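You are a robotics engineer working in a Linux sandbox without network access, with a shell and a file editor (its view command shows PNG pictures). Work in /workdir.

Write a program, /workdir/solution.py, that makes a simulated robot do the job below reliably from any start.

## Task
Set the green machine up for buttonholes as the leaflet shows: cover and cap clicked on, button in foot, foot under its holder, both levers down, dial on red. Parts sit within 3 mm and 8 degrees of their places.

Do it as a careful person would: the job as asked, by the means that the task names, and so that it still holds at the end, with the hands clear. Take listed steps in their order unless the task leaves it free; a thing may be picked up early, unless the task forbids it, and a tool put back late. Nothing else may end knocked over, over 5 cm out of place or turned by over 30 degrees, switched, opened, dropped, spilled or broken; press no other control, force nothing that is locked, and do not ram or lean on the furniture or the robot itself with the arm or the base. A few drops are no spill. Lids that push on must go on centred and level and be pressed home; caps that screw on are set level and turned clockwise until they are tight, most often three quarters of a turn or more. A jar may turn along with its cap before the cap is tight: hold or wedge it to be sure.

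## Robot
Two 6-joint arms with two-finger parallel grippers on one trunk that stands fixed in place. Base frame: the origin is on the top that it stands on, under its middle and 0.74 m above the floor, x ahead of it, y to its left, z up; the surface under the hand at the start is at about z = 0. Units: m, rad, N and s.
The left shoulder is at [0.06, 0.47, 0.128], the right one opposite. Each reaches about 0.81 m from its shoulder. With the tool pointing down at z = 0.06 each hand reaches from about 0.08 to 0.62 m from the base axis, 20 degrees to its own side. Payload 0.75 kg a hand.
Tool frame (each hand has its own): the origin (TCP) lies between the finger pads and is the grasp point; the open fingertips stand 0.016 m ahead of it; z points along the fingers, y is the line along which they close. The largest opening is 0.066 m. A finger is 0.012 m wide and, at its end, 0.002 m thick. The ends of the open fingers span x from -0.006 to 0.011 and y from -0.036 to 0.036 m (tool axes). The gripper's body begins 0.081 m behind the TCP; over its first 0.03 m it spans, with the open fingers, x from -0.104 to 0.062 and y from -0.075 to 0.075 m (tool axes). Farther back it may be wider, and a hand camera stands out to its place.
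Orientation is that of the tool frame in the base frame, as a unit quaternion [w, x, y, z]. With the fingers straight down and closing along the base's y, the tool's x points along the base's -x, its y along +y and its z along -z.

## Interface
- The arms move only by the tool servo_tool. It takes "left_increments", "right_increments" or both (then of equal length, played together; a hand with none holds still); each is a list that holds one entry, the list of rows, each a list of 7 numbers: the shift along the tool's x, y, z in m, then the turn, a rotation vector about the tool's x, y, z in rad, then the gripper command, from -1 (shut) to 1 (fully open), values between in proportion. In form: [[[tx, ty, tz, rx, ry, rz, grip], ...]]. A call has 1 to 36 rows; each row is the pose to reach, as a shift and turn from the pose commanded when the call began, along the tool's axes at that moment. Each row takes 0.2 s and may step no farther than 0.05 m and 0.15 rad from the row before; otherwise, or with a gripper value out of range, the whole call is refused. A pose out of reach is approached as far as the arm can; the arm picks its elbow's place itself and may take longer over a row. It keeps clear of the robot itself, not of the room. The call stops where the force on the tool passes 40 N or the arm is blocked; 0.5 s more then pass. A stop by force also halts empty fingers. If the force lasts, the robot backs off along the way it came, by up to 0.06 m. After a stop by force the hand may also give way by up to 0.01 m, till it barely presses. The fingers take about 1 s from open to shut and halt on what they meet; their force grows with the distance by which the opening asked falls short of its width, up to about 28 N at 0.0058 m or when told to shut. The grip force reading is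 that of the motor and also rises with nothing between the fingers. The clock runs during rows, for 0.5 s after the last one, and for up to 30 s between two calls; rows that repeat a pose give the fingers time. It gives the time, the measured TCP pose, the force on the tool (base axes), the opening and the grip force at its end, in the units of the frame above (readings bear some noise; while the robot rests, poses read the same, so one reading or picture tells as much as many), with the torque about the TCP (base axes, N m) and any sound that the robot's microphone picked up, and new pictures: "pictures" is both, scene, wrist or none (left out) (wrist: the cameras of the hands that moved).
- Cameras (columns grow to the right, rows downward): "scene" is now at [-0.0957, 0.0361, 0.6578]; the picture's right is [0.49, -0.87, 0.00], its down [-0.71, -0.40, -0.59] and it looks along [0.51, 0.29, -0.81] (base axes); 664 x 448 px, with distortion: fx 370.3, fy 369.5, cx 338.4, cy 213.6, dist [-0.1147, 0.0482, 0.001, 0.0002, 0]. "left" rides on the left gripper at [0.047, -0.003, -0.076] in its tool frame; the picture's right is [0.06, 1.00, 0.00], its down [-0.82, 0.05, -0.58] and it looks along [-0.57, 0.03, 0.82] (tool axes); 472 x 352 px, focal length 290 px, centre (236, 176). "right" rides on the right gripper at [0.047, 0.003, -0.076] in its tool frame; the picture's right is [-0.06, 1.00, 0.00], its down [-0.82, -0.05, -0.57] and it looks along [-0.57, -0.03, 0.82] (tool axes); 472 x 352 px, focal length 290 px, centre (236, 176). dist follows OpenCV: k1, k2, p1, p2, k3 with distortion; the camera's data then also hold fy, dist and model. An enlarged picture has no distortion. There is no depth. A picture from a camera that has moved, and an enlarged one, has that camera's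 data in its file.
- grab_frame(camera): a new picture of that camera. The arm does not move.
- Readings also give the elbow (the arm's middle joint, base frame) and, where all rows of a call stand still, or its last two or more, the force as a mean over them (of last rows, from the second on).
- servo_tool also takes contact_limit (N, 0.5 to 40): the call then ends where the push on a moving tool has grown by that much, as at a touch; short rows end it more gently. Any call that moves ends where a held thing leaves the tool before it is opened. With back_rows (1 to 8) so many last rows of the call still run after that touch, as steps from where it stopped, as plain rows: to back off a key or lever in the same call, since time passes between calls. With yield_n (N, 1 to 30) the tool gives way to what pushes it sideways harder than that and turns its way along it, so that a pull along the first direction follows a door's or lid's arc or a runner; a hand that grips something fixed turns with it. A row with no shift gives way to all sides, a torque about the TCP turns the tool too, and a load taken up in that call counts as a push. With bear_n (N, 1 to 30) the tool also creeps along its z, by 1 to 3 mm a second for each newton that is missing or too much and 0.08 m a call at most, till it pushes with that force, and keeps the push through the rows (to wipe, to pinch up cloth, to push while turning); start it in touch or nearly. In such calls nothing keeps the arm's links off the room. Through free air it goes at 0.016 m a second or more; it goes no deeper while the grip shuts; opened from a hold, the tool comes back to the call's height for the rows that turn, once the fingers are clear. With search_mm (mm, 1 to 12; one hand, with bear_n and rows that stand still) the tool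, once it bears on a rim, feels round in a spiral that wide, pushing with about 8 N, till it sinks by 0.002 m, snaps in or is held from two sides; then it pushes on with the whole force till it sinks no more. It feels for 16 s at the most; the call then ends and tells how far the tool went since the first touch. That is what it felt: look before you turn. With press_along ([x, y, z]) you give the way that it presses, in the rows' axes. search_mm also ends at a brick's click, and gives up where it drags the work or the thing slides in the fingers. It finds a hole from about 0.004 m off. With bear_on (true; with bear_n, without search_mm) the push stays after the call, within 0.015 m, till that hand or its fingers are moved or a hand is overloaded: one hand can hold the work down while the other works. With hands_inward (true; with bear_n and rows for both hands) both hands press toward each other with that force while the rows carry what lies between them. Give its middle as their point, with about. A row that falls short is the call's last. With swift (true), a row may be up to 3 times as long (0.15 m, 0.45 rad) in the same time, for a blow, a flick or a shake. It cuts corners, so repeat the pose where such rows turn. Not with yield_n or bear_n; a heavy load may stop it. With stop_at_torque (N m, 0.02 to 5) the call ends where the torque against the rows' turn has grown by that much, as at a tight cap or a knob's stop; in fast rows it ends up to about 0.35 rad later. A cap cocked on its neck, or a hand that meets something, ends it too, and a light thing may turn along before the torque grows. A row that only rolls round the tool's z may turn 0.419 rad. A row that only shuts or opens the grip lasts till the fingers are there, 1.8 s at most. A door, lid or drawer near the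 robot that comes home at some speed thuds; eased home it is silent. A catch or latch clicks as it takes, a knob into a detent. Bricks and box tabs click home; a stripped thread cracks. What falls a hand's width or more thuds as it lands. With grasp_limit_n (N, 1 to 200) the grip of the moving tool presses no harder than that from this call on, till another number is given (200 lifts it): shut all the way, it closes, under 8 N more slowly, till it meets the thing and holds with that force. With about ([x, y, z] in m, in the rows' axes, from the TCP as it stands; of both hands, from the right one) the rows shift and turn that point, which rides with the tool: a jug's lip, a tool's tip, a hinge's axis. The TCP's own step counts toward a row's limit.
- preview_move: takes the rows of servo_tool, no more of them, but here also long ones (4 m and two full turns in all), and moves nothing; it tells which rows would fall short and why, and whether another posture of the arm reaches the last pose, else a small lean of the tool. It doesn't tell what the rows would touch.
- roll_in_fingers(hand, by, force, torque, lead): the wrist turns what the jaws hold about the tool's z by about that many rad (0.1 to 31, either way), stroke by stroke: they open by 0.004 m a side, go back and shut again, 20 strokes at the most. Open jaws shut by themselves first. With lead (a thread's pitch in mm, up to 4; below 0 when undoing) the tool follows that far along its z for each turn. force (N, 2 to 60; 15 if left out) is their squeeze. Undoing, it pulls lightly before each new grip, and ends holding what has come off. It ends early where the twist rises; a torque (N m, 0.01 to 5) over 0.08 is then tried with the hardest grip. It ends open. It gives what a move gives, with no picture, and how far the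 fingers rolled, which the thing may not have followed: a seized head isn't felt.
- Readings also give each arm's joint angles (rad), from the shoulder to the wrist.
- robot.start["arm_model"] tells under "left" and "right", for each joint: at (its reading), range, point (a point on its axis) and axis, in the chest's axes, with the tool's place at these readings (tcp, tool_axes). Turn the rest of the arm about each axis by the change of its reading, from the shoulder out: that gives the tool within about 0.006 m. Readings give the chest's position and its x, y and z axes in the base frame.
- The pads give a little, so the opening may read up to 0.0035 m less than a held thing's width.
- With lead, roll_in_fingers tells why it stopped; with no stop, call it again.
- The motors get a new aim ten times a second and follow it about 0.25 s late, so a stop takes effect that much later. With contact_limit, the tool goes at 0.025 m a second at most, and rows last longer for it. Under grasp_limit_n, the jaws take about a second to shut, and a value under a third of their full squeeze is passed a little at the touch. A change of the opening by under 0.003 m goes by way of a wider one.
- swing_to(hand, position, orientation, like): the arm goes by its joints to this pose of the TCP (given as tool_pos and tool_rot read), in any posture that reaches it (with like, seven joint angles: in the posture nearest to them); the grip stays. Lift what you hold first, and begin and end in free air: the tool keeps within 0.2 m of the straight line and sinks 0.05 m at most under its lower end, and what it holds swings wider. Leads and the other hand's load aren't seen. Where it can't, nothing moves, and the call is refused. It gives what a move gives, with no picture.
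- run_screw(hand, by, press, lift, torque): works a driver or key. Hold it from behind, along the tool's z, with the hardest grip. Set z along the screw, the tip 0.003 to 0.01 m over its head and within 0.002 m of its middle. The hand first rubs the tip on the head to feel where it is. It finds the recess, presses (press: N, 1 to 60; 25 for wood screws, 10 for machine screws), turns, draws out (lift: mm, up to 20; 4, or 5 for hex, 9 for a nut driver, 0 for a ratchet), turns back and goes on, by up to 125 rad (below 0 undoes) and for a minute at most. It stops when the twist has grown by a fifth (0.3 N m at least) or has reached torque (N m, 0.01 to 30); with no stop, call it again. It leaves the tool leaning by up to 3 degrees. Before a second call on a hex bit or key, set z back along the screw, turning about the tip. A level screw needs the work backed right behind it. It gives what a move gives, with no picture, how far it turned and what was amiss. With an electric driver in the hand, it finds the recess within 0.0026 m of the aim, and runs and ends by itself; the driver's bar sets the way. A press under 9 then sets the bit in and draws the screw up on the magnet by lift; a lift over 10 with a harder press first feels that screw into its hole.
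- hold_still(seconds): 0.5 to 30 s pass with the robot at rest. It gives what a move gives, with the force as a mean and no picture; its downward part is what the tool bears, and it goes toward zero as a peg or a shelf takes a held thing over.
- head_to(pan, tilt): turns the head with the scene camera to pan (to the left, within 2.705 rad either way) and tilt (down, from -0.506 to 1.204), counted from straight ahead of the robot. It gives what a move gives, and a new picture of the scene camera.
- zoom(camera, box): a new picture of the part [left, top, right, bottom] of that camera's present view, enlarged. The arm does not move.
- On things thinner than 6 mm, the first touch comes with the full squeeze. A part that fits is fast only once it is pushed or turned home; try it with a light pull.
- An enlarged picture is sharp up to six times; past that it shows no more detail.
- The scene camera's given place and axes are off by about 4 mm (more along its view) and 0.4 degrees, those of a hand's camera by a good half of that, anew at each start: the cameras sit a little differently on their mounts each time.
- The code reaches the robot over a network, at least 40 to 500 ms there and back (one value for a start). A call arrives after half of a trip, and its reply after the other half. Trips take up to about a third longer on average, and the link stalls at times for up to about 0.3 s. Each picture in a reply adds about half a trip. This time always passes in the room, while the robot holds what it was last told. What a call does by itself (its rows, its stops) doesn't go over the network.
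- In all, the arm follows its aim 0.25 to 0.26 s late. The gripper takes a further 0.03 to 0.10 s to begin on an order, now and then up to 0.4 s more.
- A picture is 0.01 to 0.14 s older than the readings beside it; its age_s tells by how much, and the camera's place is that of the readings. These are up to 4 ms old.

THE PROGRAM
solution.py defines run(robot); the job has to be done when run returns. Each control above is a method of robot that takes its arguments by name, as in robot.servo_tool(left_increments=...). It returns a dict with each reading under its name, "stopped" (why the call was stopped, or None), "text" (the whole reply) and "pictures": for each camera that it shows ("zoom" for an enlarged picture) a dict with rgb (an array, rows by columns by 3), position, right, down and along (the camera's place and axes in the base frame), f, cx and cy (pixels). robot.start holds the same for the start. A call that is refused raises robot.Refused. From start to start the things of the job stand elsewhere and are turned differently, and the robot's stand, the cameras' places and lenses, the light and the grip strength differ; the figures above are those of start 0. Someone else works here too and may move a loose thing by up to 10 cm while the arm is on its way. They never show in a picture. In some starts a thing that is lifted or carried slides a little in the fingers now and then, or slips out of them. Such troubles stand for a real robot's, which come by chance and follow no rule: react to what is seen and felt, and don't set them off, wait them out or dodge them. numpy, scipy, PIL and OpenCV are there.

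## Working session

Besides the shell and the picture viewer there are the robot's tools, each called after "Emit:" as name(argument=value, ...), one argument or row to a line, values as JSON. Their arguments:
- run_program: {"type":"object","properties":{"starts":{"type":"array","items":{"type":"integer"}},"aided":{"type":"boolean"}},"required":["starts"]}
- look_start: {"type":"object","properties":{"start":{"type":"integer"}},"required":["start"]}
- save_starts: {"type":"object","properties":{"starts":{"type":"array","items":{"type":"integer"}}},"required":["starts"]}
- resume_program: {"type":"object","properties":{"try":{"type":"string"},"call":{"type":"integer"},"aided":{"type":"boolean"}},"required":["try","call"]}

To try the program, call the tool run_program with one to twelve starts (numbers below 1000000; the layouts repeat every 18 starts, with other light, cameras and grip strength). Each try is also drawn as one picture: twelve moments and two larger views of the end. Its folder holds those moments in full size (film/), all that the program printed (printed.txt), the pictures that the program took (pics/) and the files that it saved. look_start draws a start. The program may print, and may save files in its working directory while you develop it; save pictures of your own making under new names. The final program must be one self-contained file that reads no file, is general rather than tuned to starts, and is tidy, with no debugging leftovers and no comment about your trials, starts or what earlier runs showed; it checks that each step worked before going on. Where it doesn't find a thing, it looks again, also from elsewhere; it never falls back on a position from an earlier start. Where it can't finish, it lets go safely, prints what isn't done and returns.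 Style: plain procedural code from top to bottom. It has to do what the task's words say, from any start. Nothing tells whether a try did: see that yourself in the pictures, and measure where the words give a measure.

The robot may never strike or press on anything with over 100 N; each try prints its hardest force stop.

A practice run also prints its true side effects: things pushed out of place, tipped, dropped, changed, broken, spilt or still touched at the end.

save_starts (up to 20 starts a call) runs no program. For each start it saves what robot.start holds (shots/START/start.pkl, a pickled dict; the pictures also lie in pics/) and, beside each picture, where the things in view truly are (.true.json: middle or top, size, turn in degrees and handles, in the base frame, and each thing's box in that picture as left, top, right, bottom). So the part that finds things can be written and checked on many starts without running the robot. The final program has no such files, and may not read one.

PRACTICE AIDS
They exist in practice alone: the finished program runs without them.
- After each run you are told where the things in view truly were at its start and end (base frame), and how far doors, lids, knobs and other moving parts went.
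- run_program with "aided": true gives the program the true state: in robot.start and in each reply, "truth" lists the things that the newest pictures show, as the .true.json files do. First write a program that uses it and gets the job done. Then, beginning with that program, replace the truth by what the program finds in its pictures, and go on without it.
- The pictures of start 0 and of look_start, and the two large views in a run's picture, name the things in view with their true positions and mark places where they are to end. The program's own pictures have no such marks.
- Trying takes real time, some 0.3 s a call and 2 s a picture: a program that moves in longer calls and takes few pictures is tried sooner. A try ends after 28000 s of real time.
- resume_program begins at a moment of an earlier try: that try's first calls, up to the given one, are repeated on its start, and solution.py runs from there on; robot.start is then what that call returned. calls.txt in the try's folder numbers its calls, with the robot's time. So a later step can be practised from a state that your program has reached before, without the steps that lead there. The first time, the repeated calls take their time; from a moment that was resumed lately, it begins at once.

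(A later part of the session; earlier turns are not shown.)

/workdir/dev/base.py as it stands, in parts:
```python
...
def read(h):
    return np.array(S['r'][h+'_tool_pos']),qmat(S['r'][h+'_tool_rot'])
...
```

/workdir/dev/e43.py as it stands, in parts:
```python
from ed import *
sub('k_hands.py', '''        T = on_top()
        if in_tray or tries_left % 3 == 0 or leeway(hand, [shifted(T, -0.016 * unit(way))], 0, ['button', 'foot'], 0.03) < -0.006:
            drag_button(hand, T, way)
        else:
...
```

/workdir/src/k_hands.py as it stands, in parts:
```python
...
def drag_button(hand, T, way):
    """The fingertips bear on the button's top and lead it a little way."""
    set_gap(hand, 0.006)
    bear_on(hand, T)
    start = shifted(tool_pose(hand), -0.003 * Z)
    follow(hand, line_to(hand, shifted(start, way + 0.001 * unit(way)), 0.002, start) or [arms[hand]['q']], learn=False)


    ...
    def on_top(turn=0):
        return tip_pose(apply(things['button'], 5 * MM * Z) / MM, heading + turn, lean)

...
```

```bash
cd /tmp/f; (timeout 400 python /workdir/dev/fake.py 14 -42 > a.txt 2>&1 &  timeout 400 python /workdir/dev/fake.py 16 > b.txt 2>&1; wait); cat a.txt; echo; cat b.txt; cd /workdir; sed -n '/^def bear_on/,/^def add_landmark/p' src/k_hands.py
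```

```text
Traceback (most recent call last):
  File "/workdir/dev/fake.py", line 45, in <module>
    f=Fake(int(sys.argv[1])); t=time.time(); run(f); print('cpu',time.time()-t,'robot s',f.rows*.2)
  File "/workdir/dev/fake.py", line 7, in __init__
    s.start=pickle.load(open(f'/workdir/shots/{n}/start.pkl','rb')); s.r=dict(s.start); s.e=pickle.load(open(f'/workdir/runs/009_start{n}/log.pkl','rb'))[0]; s.k=0; s.rows=0
                                                                                                        ~~~~^^^^^^^^^^^^^^^^^^^^^^^^^^^^^^^^^^^^^^^^^^^^
FileNotFoundError: [Errno 2] No such file or directory: '/workdir/runs/009_start14/log.pkl'

cpu 78.9293863773346 robot s 698.9000000000001
def bear_on(hand, T):
    """Brings the fingertips down to a pose and on, till they bear on what is there."""
    glide(hand, shifted(T, 0.012 * Z))
    settle(hand, shifted(T, 0.006 * Z), 0.001)
    dip(hand, apply(tool_pose(hand) - T, TIP)[2] + 0.004)


def drag_button(hand, T, way):
    """The fingertips bear on the button's top and lead it a little way."""
    set_gap(hand, 0.006)
    bear_on(hand, T)
    start = shifted(tool_pose(hand), -0.003 * Z)
    follow(hand, line_to(hand, shifted(start, way + 0.001 * unit(way)), 0.002, start) or [arms[hand]['q']], learn=False)


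def sweep_button(hand, T, way):
    """The fingertips feel how high the button lies over its tray, and at that height push its raised rim toward the tray."""
    set_gap(hand, 0)
    bear_on(hand, shifted(T, way))
    T = shifted(T, Z * (apply(tool_pose(hand) - T, TIP)[2] - 0.0008))
    rise(hand, 0.006)
    come_down(hand, shifted(T, -0.016 * unit(way)), 0.006, 0.0015, tries=6)
    glide(hand, shifted(T, way - 0.009 * unit(way)), 0.01)


def face_of(view, T):
    """The button's pose by the holes and the ring on its face, in a sharp view, and how well they fit."""
    face = model([circle((0, 0, 4), 7.85, n=48)] + [circle(c, 0.95, DARK, n=12) for c in around(4, 3.1, 4, 45)])
    free = freedoms(apply(T, 4 * MM * Z), 0.002, (0.15, 0.15, 0.1))
    T = fit(view, face, T, free, 40, [(T @ pose(turn=Z * a * DEG), np.zeros(6)) for a in range(0, 90, 10)], 6)[0]
    return fit(view, face, T, free, 6, spread(view, face, T, free, 40), 6)[:2]


def button_slope(hand):
    """The way downhill on the button, as long as the sine of its tilt. This shows only from aslant."""
    top = apply(things['button'], 5 * MM * Z)
    poses = [backed(tip_pose(top / MM + Z * up, heading, -55), 0.025) for up in (0, 25, 50) for heading in (80, 88)]
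    go(hand, max(poses, key=lambda T: min(leeway(hand, [T], 0.03, ['button']), 0)))
    view = hand_view(hand)
    sight(hand, view, 'foot', starts=120)
    found, met = face_of(enlarged(view, top, camera=hand), things['button'])
    return found[:3, 2] * (1, 1, 0) * (met > 0.55)


def seat_button(hand):
    """Brings the button into its tray, if it lies on a jaw, and the foot back into line, which swivels under its holder at a touch."""
    heading, lean = heading_of(tool_pose(hand)) / DEG, lean_of(tool_pose(hand)) / DEG

    def on_top(turn=0):
        return tip_pose(apply(things['button'], 5 * MM * Z) / MM, heading + turn, lean)

    for tries_left in range(10, -1, -1):
        seat, top = seat_of('button'), apply(things['button'], 5 * MM * Z)
        in_tray = sits('button', seat, things['button'])
        way = -things['machine'][:3, 1] * apply(inv(things['machine']), top)[1] if in_tray else (seat[:3, 3] - top) * (1, 1, 0)
        if in_tray and np.linalg.norm(way) < (0.0018 if tries_left else 0.003):
            if tries_left < 2 or np.linalg.norm(slope := button_slope(hand)) < np.sin(7 * DEG):
                return
            in_tray, way = False, 0.002 * unit(slope)
            go(hand, backed(on_top(), 0.042))
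            seated(hand, 'button', True)
        if not tries_left:
            raise Trouble('the foot stands askew' if in_tray else 'the button is not in its tray')
        room, T = max(((min(leeway(hand, [shifted(T, -0.016 * unit(way))], 0, ['button', 'foot'], 0.03), -0.003), T)
                       for T in map(on_top, (0, 5, 10, -5))), key=lambda find: find[0])
        if in_tray or tries_left % 4 == 0 or room < -0.007:
            drag_button(hand, T := on_top(), way)
        else:
            sweep_button(hand, T, way)
        relax(hand)
        rise(hand, 0.007)
        glide(hand, backed(tool_pose(hand), 0.02))
        arms[hand]['grip'] = -0.1
        glide(hand, backed(T, 0.042))
        seated(hand, 'button', True)


def add_landmark(name):
```

```bash
cd /workdir; ls; wc -l src/*.py; diff -r /tmp/src_040 src | head -400
```

```text
__pycache__
dev
mk.sh
pics
runs
shots
solution.py
src
start0
    60 src/a_geom.py
   311 src/b_edges.py
    41 src/c_kin.py
    76 src/d_parts.py
    44 src/e_machine.py
   181 src/f_survey.py
   115 src/g_bulk.py
   373 src/h_move.py
   219 src/i_look.py
   147 src/j_plan.py
   528 src/k_hands.py
   125 src/l_controls.py
    77 src/m_run.py
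  2297 total
diff -r /tmp/src_040/d_parts.py src/d_parts.py
29a30,34
> def button_model(tone):
>     holes = [circle(c, 0.9, DARK, n=6) for c in around(4, 3.1, 4, 45)]
>     return model([circle((0, 0, 3), 9.95, tone), circle((0, 0, 5), 8)] + holes, drums=[drum(10, 0, 4.5)])
> 
> 
64,65c69
<     'button': model([circle((0, 0, 3), 9.95, BLUE), circle((0, 0, 5), 8)]
<                     + [circle(c, 0.9, DARK, n=6) for c in around(4, 3.1, 4, 45)], drums=[drum(10, 0, 4.5)]),
---
>     'button': button_model(BLUE),
diff -r /tmp/src_040/h_move.py src/h_move.py
232c232
< def come_down(hand, T, above, within, point=TIP):
---
> def come_down(hand, T, above, within, point=TIP, tries=2):
236c236
<     for _ in range(2):
---
>     for _ in range(tries):
diff -r /tmp/src_040/i_look.py src/i_look.py
84,85c84,85
< def enlarged(wide, place, f=1150):
<     """The part of the scene camera's view round a place, enlarged."""
---
> def enlarged(wide, place, f=1150, camera='scene'):
>     """The part of a camera's present view round a place, enlarged."""
89,90c89,90
<     picture = robot.zoom(camera='scene', box=[*low.tolist(), *(low + part).astype(int).tolist()])['pictures']['zoom']
<     return make_view(picture, camera_of(picture))
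---
>     picture = robot.zoom(camera=camera, box=[*low.tolist(), *(low + part).astype(int).tolist()])['pictures']['zoom']
>     return make_view(picture, wide['camera'])
diff -r /tmp/src_040/k_hands.py src/k_hands.py
127,129c127,129
< def put_down(hand, then):
<     """Stands the held part on the table, where it can be taken with one of those grips.
<     One that has turned too far in the fingers for that is laid down as it hangs."""
---
> def plan_stand(hand, then):
>     """Where the held part is to be put down, and how it counts as held for that.
>     One that has turned too far in the fingers is brought as near to upright as the hand can lean."""
131,137c131,142
<     name, hold = arm['load'], arm['hold']
<     place = stand_for(name, hand, hold, arm['width'], then)
<     if place is None:
<         hold = inv(tip_pose(arm['pick']['point'] / MM, *arm['pick']['grip'][1:3]))
<         place = stand_for(name, hand, hold, arm['width'], [])
<     if place is None:
<         raise Trouble('no room to put the %s down' % name)
---
>     point, (heading, lean) = arm['pick']['point'] / MM, arm['pick']['grip'][1:3]
>     leans = np.clip(lean_of(inv(arm['hold'])) / DEG, -44, 30), lean
>     for hold, grips in [(arm['hold'], then)] + [(inv(tip_pose(point, heading, lean)), []) for lean in leans]:
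>         place = stand_for(arm['load'], hand, hold, arm['width'], grips)
>         if place is not None:
>             return place, hold
>     raise Trouble('no room to put the %s down' % arm['load'])
> 
> 
> def put_down(hand, then):
>     """Stands the held part on the table, where it can be taken with one of those grips."""
>     arm, name = arms[hand], arms[hand]['load']
143,145c148,156
<     go(hand, over(0.03))
<     if hold is arm['hold'] and feel(hand, hand_view(hand)):
<         hold = arm['hold']
---
>     for _ in range(3):
>         place, hold = plan_stand(hand, then)
>         go(hand, over(0.03))
>         if hold is not arm['hold']:
>             break
>         feel(hand, hand_view(hand))
>         if pick_room(hand, name, place @ inv(arm['hold']), arm['width']) > -0.005:
>             hold = arm['hold']
>             break
184,185c195,197
< def look_round(hand):
<     view = hand_view(hand)
---
> def look_round(hand, seat):
>     """Looks how the part lies in the fingers and where the machine is, and whether that leaves the hand room at the seat."""
>     name, view = arms[hand]['load'], hand_view(hand)
188c200
<     if arms[hand]['load'] == 'button':
---
>     if name == 'button':
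189a202,203
>     if put_room(hand, seat, 0.03) < -0.011:
>         raise Trouble('the %s lies askew in the fingers' % name)
217c231
<         look_round(hand)
---
>         look_round(hand, seat)
243c257
<         look_round(hand)
---
>         look_round(hand, seat)
255a270,283
> def near_seat(view, name, shape, seat, doubted):
>     """Fits a part at its seat and, in case of doubt, also askew beside it; None if it does not show."""
>     found, met = fit(view, shape, seat, freedoms(seat[:3, 3], (0.0015, 0.0015, 0.001), (0.02, 0.02, 0.04)), 16)[:2]
>     if met < 0.62 or doubted:
>         free = freedoms(seat[:3, 3], (0.005, 0.005, 0.003), (0.03, 0.03, 0.1) if name == 'cover' else (0.15, 0.15, 0.1))
>         askew, better = fit(view, shape, seat, free, 55, spread(view, shape, seat, free, 120), 8)[:2]
>         if better > met + (0.05 if name == 'cover' else 0.13):
>             found = askew
>         met = max(met, better)
>     if met < 0.7 and SYMMETRY.get(name):
>         found, met = max((found, met), best_turn(view, shape, found, 72), key=lambda find: find[1])
>     return found if met > 0.57 else None
> 
> 
258c286
<     The cover's outline is much like that of its well, so its rib counts most."""
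---
>     The cover's outline is much like that of its well, so its rib counts most. Glare may take the button's colour away."""
264a293
>     view['screens'] = [screen for screen in view['screens'] if screen[0] is not shape]
268,278c297,300
<         view['screens'] = [screen for screen in view['screens'] if screen[0] is not SHAPES[name]]
<     found, met = fit(view, shape, seat, freedoms(seat[:3, 3], (0.0015, 0.0015, 0.001), (0.02, 0.02, 0.04)), 16)[:2]
<     if met < 0.62 or doubted:
<         free = freedoms(seat[:3, 3], (0.005, 0.005, 0.003), (0.03, 0.03, 0.1) if name == 'cover' else (0.15, 0.15, 0.1))
<         askew, better = fit(view, shape, seat, free, 55, spread(view, shape, seat, free, 120), 8)[:2]
<         if better > met + (0.05 if name == 'cover' else 0.13):
<             found = askew
<         met = max(met, better)
<     if met < 0.7 and SYMMETRY.get(name):
<         found, met = max((found, met), best_turn(view, shape, found, 72), key=lambda find: find[1])
<     return found if met > 0.57 else None
---
>     found = near_seat(view, name, shape, seat, doubted)
>     if found is None and name == 'button':
>         found = near_seat(view, name, button_model(ANY), seat, doubted)
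>     return found
349,351c371,373
<         look_round(hand)
<         if put_room(hand, seat, 0.03) < -0.011 or arms[hand]['gap'] > arms[hand]['shut_at'] + 0.0007:
<             raise Trouble('the %s lies askew in the fingers' % name)
---
>         look_round(hand, seat)
>         if arms[hand]['gap'] > arms[hand]['shut_at'] + 0.0007:
>             raise Trouble('the %s has wedged the fingers apart' % name)
357c379
<                 look_round(hand)
---
>                 look_round(hand, seat)
410a433,476
> def bear_on(hand, T):
>     """Brings the fingertips down to a pose and on, till they bear on what is there."""
>     glide(hand, shifted(T, 0.012 * Z))
>     settle(hand, shifted(T, 0.006 * Z), 0.001)
>     dip(hand, apply(tool_pose(hand) - T, TIP)[2] + 0.004)
> 
> 
> def drag_button(hand, T, way):
>     """The fingertips bear on the button's top and lead it a little way."""
>     set_gap(hand, 0.006)
>     bear_on(hand, T)
>     start = shifted(tool_pose(hand), -0.003 * Z)
>     follow(hand, line_to(hand, shifted(start, way + 0.001 * unit(way)), 0.002, start) or [arms[hand]['q']], learn=False)
> 
> 
> def sweep_button(hand, T, way):
>     """The fingertips feel how high the button lies over its tray, and at that height push its raised rim toward the tray."""
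>     set_gap(hand, 0)
>     bear_on(hand, shifted(T, way))
>     T = shifted(T, Z * (apply(tool_pose(hand) - T, TIP)[2] - 0.0008))
>     rise(hand, 0.006)
>     come_down(hand, shifted(T, -0.016 * unit(way)), 0.006, 0.0015, tries=6)
>     glide(hand, shifted(T, way - 0.009 * unit(way)), 0.01)
> 
> 
> def face_of(view, T):
>     """The button's pose by the holes and the ring on its face, in a sharp view, and how well they fit."""
>     face = model([circle((0, 0, 4), 7.85, n=48)] + [circle(c, 0.95, DARK, n=12) for c in around(4, 3.1, 4, 45)])
>     free = freedoms(apply(T, 4 * MM * Z), 0.002, (0.15, 0.15, 0.1))
>     T = fit(view, face, T, free, 40, [(T @ pose(turn=Z * a * DEG), np.zeros(6)) for a in range(0, 90, 10)], 6)[0]
>     return fit(view, face, T, free, 6, spread(view, face, T, free, 40), 6)[:2]
> 
> 
> def button_slope(hand):
>     """The way downhill on the button, as long as the sine of its tilt. This shows only from aslant."""
>     top = apply(things['button'], 5 * MM * Z)
>     poses = [backed(tip_pose(top / MM + Z * up, heading, -55), 0.025) for up in (0, 25, 50) for heading in (80, 88)]
>     go(hand, max(poses, key=lambda T: min(leeway(hand, [T], 0.03, ['button']), 0)))
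>     view = hand_view(hand)
>     sight(hand, view, 'foot', starts=120)
>     found, met = face_of(enlarged(view, top, camera=hand), things['button'])
>     return found[:3, 2] * (1, 1, 0) * (met > 0.55)
> 
> 
412,414c478,484
<     """The fingertips bear on the button and lead it into its tray, if it lies on a jaw. In the same way
<     they lead the foot back into line, which swivels under its holder at a touch."""
<     for tries_left in range(8, -1, -1):
---
>     """Brings the button into its tray, if it lies on a jaw, and the foot back into line, which swivels under its holder at a touch."""
>     heading, lean = heading_of(tool_pose(hand)) / DEG, lean_of(tool_pose(hand)) / DEG
> 
>     def on_top(turn=0):
>         return tip_pose(apply(things['button'], 5 * MM * Z) / MM, heading + turn, lean)
> 
>     for tries_left in range(10, -1, -1):
419c489,493
<             return
---
>             if tries_left < 2 or np.linalg.norm(slope := button_slope(hand)) < np.sin(7 * DEG):
>                 return
>             in_tray, way = False, 0.002 * unit(slope)
>             go(hand, backed(on_top(), 0.042))
>             seated(hand, 'button', True)
422,428c496,501
<         T = tip_pose(top / MM, heading_of(tool_pose(hand)) / DEG, lean_of(tool_pose(hand)) / DEG)
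<         set_gap(hand, 0.006)
<         glide(hand, shifted(T, 0.012 * Z))
<         settle(hand, shifted(T, 0.006 * Z), 0.001)
<         dip(hand, apply(tool_pose(hand) - T, TIP)[2] + 0.004)
<         start = shifted(tool_pose(hand), -0.003 * Z)
<         follow(hand, line_to(hand, shifted(start, way + 0.001 * unit(way)), 0.002, start) or [arms[hand]['q']], learn=False)
---
>         room, T = max(((min(leeway(hand, [shifted(T, -0.016 * unit(way))], 0, ['button', 'foot'], 0.03), -0.003), T)
>                        for T in map(on_top, (0, 5, 10, -5))), key=lambda find: find[0])
>         if in_tray or tries_left % 4 == 0 or room < -0.007:
>             drag_button(hand, T := on_top(), way)
>         else:
>             sweep_button(hand, T, way)
431,432c504,506
<         set_gap(hand, 0.03)
<         glide(hand, backed(tool_pose(hand), 0.038))
---
>         glide(hand, backed(tool_pose(hand), 0.02))
>         arms[hand]['grip'] = -0.1
>         glide(hand, backed(T, 0.042))
```

```bash
cd /workdir; sed -n 425,528p src/k_hands.py; cat dev/fake.py | head -80
```

```text
                glide(hand, shifted(T, -Z * depth), 0.025, False)
        glide(hand, shifted(T, 0.008 * Z), 0.025, False)
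        arms[hand]['grip'] = 0.2
        glide(hand, backed(T, 0.04))
    if not clicked(since):
        raise Trouble('the %s did not click' % name)


def bear_on(hand, T):
    """Brings the fingertips down to a pose and on, till they bear on what is there."""
    glide(hand, shifted(T, 0.012 * Z))
    settle(hand, shifted(T, 0.006 * Z), 0.001)
    dip(hand, apply(tool_pose(hand) - T, TIP)[2] + 0.004)


def drag_button(hand, T, way):
    """The fingertips bear on the button's top and lead it a little way."""
    set_gap(hand, 0.006)
    bear_on(hand, T)
    start = shifted(tool_pose(hand), -0.003 * Z)
    follow(hand, line_to(hand, shifted(start, way + 0.001 * unit(way)), 0.002, start) or [arms[hand]['q']], learn=False)


def sweep_button(hand, T, way):
    """The fingertips feel how high the button lies over its tray, and at that height push its raised rim toward the tray."""
    set_gap(hand, 0)
    bear_on(hand, shifted(T, way))
    T = shifted(T, Z * (apply(tool_pose(hand) - T, TIP)[2] - 0.0008))
    rise(hand, 0.006)
    come_down(hand, shifted(T, -0.016 * unit(way)), 0.006, 0.0015, tries=6)
    glide(hand, shifted(T, way - 0.009 * unit(way)), 0.01)


def face_of(view, T):
    """The button's pose by the holes and the ring on its face, in a sharp view, and how well they fit."""
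    face = model([circle((0, 0, 4), 7.85, n=48)] + [circle(c, 0.95, DARK, n=12) for c in around(4, 3.1, 4, 45)])
    free = freedoms(apply(T, 4 * MM * Z), 0.002, (0.15, 0.15, 0.1))
    T = fit(view, face, T, free, 40, [(T @ pose(turn=Z * a * DEG), np.zeros(6)) for a in range(0, 90, 10)], 6)[0]
    return fit(view, face, T, free, 6, spread(view, face, T, free, 40), 6)[:2]


def button_slope(hand):
    """The way downhill on the button, as long as the sine of its tilt. This shows only from aslant."""
    top = apply(things['button'], 5 * MM * Z)
    poses = [backed(tip_pose(top / MM + Z * up, heading, -55), 0.025) for up in (0, 25, 50) for heading in (80, 88)]
    go(hand, max(poses, key=lambda T: min(leeway(hand, [T], 0.03, ['button']), 0)))
    view = hand_view(hand)
    sight(hand, view, 'foot', starts=120)
    found, met = face_of(enlarged(view, top, camera=hand), things['button'])
    return found[:3, 2] * (1, 1, 0) * (met > 0.55)


def seat_button(hand):
    """Brings the button into its tray, if it lies on a jaw, and the foot back into line, which swivels under its holder at a touch."""
    heading, lean = heading_of(tool_pose(hand)) / DEG, lean_of(tool_pose(hand)) / DEG

    def on_top(turn=0):
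        return tip_pose(apply(things['button'], 5 * MM * Z) / MM, heading + turn, lean)

    for tries_left in range(10, -1, -1):
        seat, top = seat_of('button'), apply(things['button'], 5 * MM * Z)
        in_tray = sits('button', seat, things['button'])
        way = -things['machine'][:3, 1] * apply(inv(things['machine']), top)[1] if in_tray else (seat[:3, 3] - top) * (1, 1, 0)
        if in_tray and np.linalg.norm(way) < (0.0018 if tries_left else 0.003):
            if tries_left < 2 or np.linalg.norm(slope := button_slope(hand)) < np.sin(7 * DEG):
                return
            in_tray, way = False, 0.002 * unit(slope)
            go(hand, backed(on_top(), 0.042))
            seated(hand, 'button', True)
        if not tries_left:
            raise Trouble('the foot stands askew' if in_tray else 'the button is not in its tray')
        room, T = max(((min(leeway(hand, [shifted(T, -0.016 * unit(way))], 0, ['button', 'foot'], 0.03), -0.003), T)
                       for T in map(on_top, (0, 5, 10, -5))), key=lambda find: find[0])
        if in_tray or tries_left % 4 == 0 or room < -0.007:
            drag_button(hand, T := on_top(), way)
        else:
            sweep_button(hand, T, way)
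        relax(hand)
        rise(hand, 0.007)
        glide(hand, backed(tool_pose(hand), 0.02))
        arms[hand]['grip'] = -0.1
        glide(hand, backed(T, 0.042))
        seated(hand, 'button', True)


def add_landmark(name):
    """A part on top of the machine helps from now on to see where the machine is."""
    edges = moved(SHAPES[name]['edges'][:56 if name == 'cam' else None], inv(things['machine']) @ things[name])
    SHAPES['machine'] = {**SHAPES['machine'], 'edges': np.vstack([SHAPES['machine']['edges'], edges])}


def install(name):
    if name not in things:
        print('the %s shows nowhere on the table and is sought on the machine' % name)
        things[name] = seat_of(name)
    hand, since = fetch(name), len(sounds)
    if arms[hand]['load']:
        hand = put_on(hand)
    if name in CATCHES:
        press_home(hand, name, since)
    if name == 'button':
        seat_button(hand)
    if name in ('cam', 'spindle', 'felt', 'reel'):
        add_landmark(name)
# dry run with a kinematic stand-in robot, to catch plain errors
import pickle,sys,numpy as np,time
ns={}; exec(compile(''.join(open(f).read() for f in sorted(__import__('glob').glob('/workdir/src/[a-y]_*.py'))),'solution.py','exec'),ns); globals().update({k:v for k,v in ns.items() if not k.startswith('__')})
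class Fake:
    class Refused(Exception): pass
    def __init__(s,n):
        s.start=pickle.load(open(f'/workdir/shots/{n}/start.pkl','rb')); s.r=dict(s.start); s.e=pickle.load(open(f'/workdir/runs/009_start{n}/log.pkl','rb'))[0]; s.k=0; s.rows=0
        s.T={h:links(h,np.delete(s.r[h+'_joint angles'],2)*MIRROR[h])[-1] for h in OTHER}
    def head_to(s,**k): s.k=0; return {**s.r,'pictures':{'scene':s.e['pics'][0]}}
    def zoom(s,**k): s.k+=1; return {'pictures':{'zoom':s.e['pics'][[5,1,2,3,4][(s.k-1)%5]]}}
    def grab_frame(s,camera): return s.r
    def servo_tool(s,**k):
        for h in OTHER:
            if h+'_increments' in k:
                rows=k[h+'_increments'][0]; assert 1<=len(rows)<=36; P=np.eye(4); s.rows+=len(rows)+2.5
                for r in rows:
                    Q=pose(r[:3],r[3:6]); d,a=gap_between(P,Q); assert d<=.05 and a<=.15,(d,a); P=Q
                s.T[h]=s.T[h]@P; q=joints_for(h,s.T[h]); s.r[h+'_joint angles']=np.insert(q*MIRROR[h],2,0); s.r[h+'_tool_pos']=s.T[h][:3,3]; s.r[h+'_tool_rot']=np.roll(Rotation.from_matrix(s.T[h][:3,:3]).as_quat(),1); s.r['text']='t: 0'; s.r[h+'_finger_gap']=(rows[-1][6]+1)*.033 or W[0]
        return s.r
W=[0]
CL=set(); ns['clicked']=lambda s:(min(a['gap'] for a in ns['arms'].values())<.01 and CL.add(len(ns['done']))) or len(ns['done']) in CL; ns['sight']=lambda *a,**k:1.0; ns['feel']=lambda *a:1.0; ns['seated']=lambda *a:True
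_pp=ns['plan_pick']
def pp(*a):
    p=_pp(*a)
    if p: W[0]=p['width']
    return p
ns['plan_pick']=pp
ns['read_control']=lambda h,n: 1.0 if np.allclose(ns['things'][n],ns['things']['machine']@ns['control_pose'](n,1)) else 0.0
ns['face_of']=lambda v,T:(T,1.0)
if len(sys.argv)>2:
    import inspect
    TURNED=set(); _ps=ns['plan_stand']; _dip=ns['dip']
    def feel(hand,view,lost=False):
        arm=ns['arms'][hand]
        if inspect.stack()[1].function=='put_down' and arm['load'] not in TURNED:
            TURNED.add(arm['load']); a=lean_of(inv(arm['hold'])); arm['hold']=arm['gripped']=turned(arm['hold'],Y*float(sys.argv[2])*DEG,TIP-0.003*Z); print('turned',arm['load'],round(a/DEG),'->',round(lean_of(inv(arm['hold']))/DEG))
        return 1.0
    def ps(hand,then):
        t=time.time(); r=_ps(hand,then); print('  stand',r[0][:2,3].round(2),r[1] is ns['arms'][hand]['hold'],round(lean_of(inv(r[1]))/DEG),round(time.time()-t,1)); return r
    def dip(hand,d,*a):
        r=_dip(hand,d,*a)
        if inspect.stack()[1].function=='put_down': print('  down: body room',round(1000*room_for(moved_balls(ns['tool_pose'](hand),BODY),[]).min()))
        return r
    ns.update(feel=feel,plan_stand=ps,dip=dip)
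f=Fake(int(sys.argv[1])); t=time.time(); run(f); print('cpu',time.time()-t,'robot s',f.rows*.2)
```

```bash
cd /workdir; python - <<'E'
p='src/k_hands.py'; s=open(p).read()
s=s.replace("            drag_button(hand, T := on_top(), way)\n","            T = on_top()\n            drag_button(hand, T, way)\n"); open(p,'w').write(s)
E
mkdir -p /tmp/f; cd /tmp/f; (timeout 400 python /workdir/dev/fake.py 8 -42 > /tmp/f/f8.txt 2>&1 &); timeout 400 python /workdir/dev/fake.py 3 > /tmp/f/f3.txt 2>&1; sleep 5; tail -30 /tmp/f/f8.txt /tmp/f/f3.txt
```

```text
tail: option used in invalid context -- 3
```

```bash
cd /tmp/f; tail -n 30 f8.txt; echo; tail -n 20 f3.txt; pgrep -f fake.py
```

```text
cpu 88.14915108680725 robot s 734.2
14833
14836
```

```bash
cd /tmp/f; for i in $(seq 1 30); do pgrep -f fake.py >/dev/null || break; sleep 5; done; tail -n 40 f8.txt
```

```text
  stand [0.22 0.21] True -12 0.2
turned cam -12 -> -54
  stand [0.25 0.36] False -44 1.5
  down: body room 10
  stand [0.22 0.21] True -12 0.3
  down: body room 50
  stand [ 0.19 -0.03] True -12 2.1
turned spindle -12 -> -54
  stand [0.25 0.36] False -44 7.9
  down: body room 11
  stand [ 0.19 -0.03] True -12 2.2
  down: body room 50
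  stand [ 0.19 -0.03] True -12 2.2
turned felt -12 -> -54
  stand [0.25 0.36] False -44 10.9
  down: body room 0
  stand [ 0.19 -0.03] True -12 1.8
  down: body room 50
  stand [ 0.19 -0.03] True -12 1.6
turned reel -12 -> -54
  stand [ 0.19 -0.03] True -54 2.0
  down: body room 12
  stand [ 0.19 -0.03] True -12 1.7
turned cap -12 -> -54
  stand [0.25 0.36] False -44 8.8
  down: body room 6
  stand [ 0.19 -0.03] True -12 2.0
  down: body room 50
  stand [0.22 0.21] True -12 0.1
turned foot -12 -> -54
  stand [0.25 0.36] False -44 1.7
  down: body room 4
cpu 170.36702966690063 robot s 971.7
```

```bash
cd /workdir; cat src/[a-y]_*.py > solution.py; python -m py_compile solution.py; python -m pyflakes solution.py 2>/dev/null | head; cp solution.py /tmp/solution_044.py; rm -rf /tmp/src_044; cp -r src /tmp/src_044; grep -n "open(\|pickle\|truth\|LOG" solution.py; wc solution.py
```

```text
  2298  15177 112531 solution.py
```

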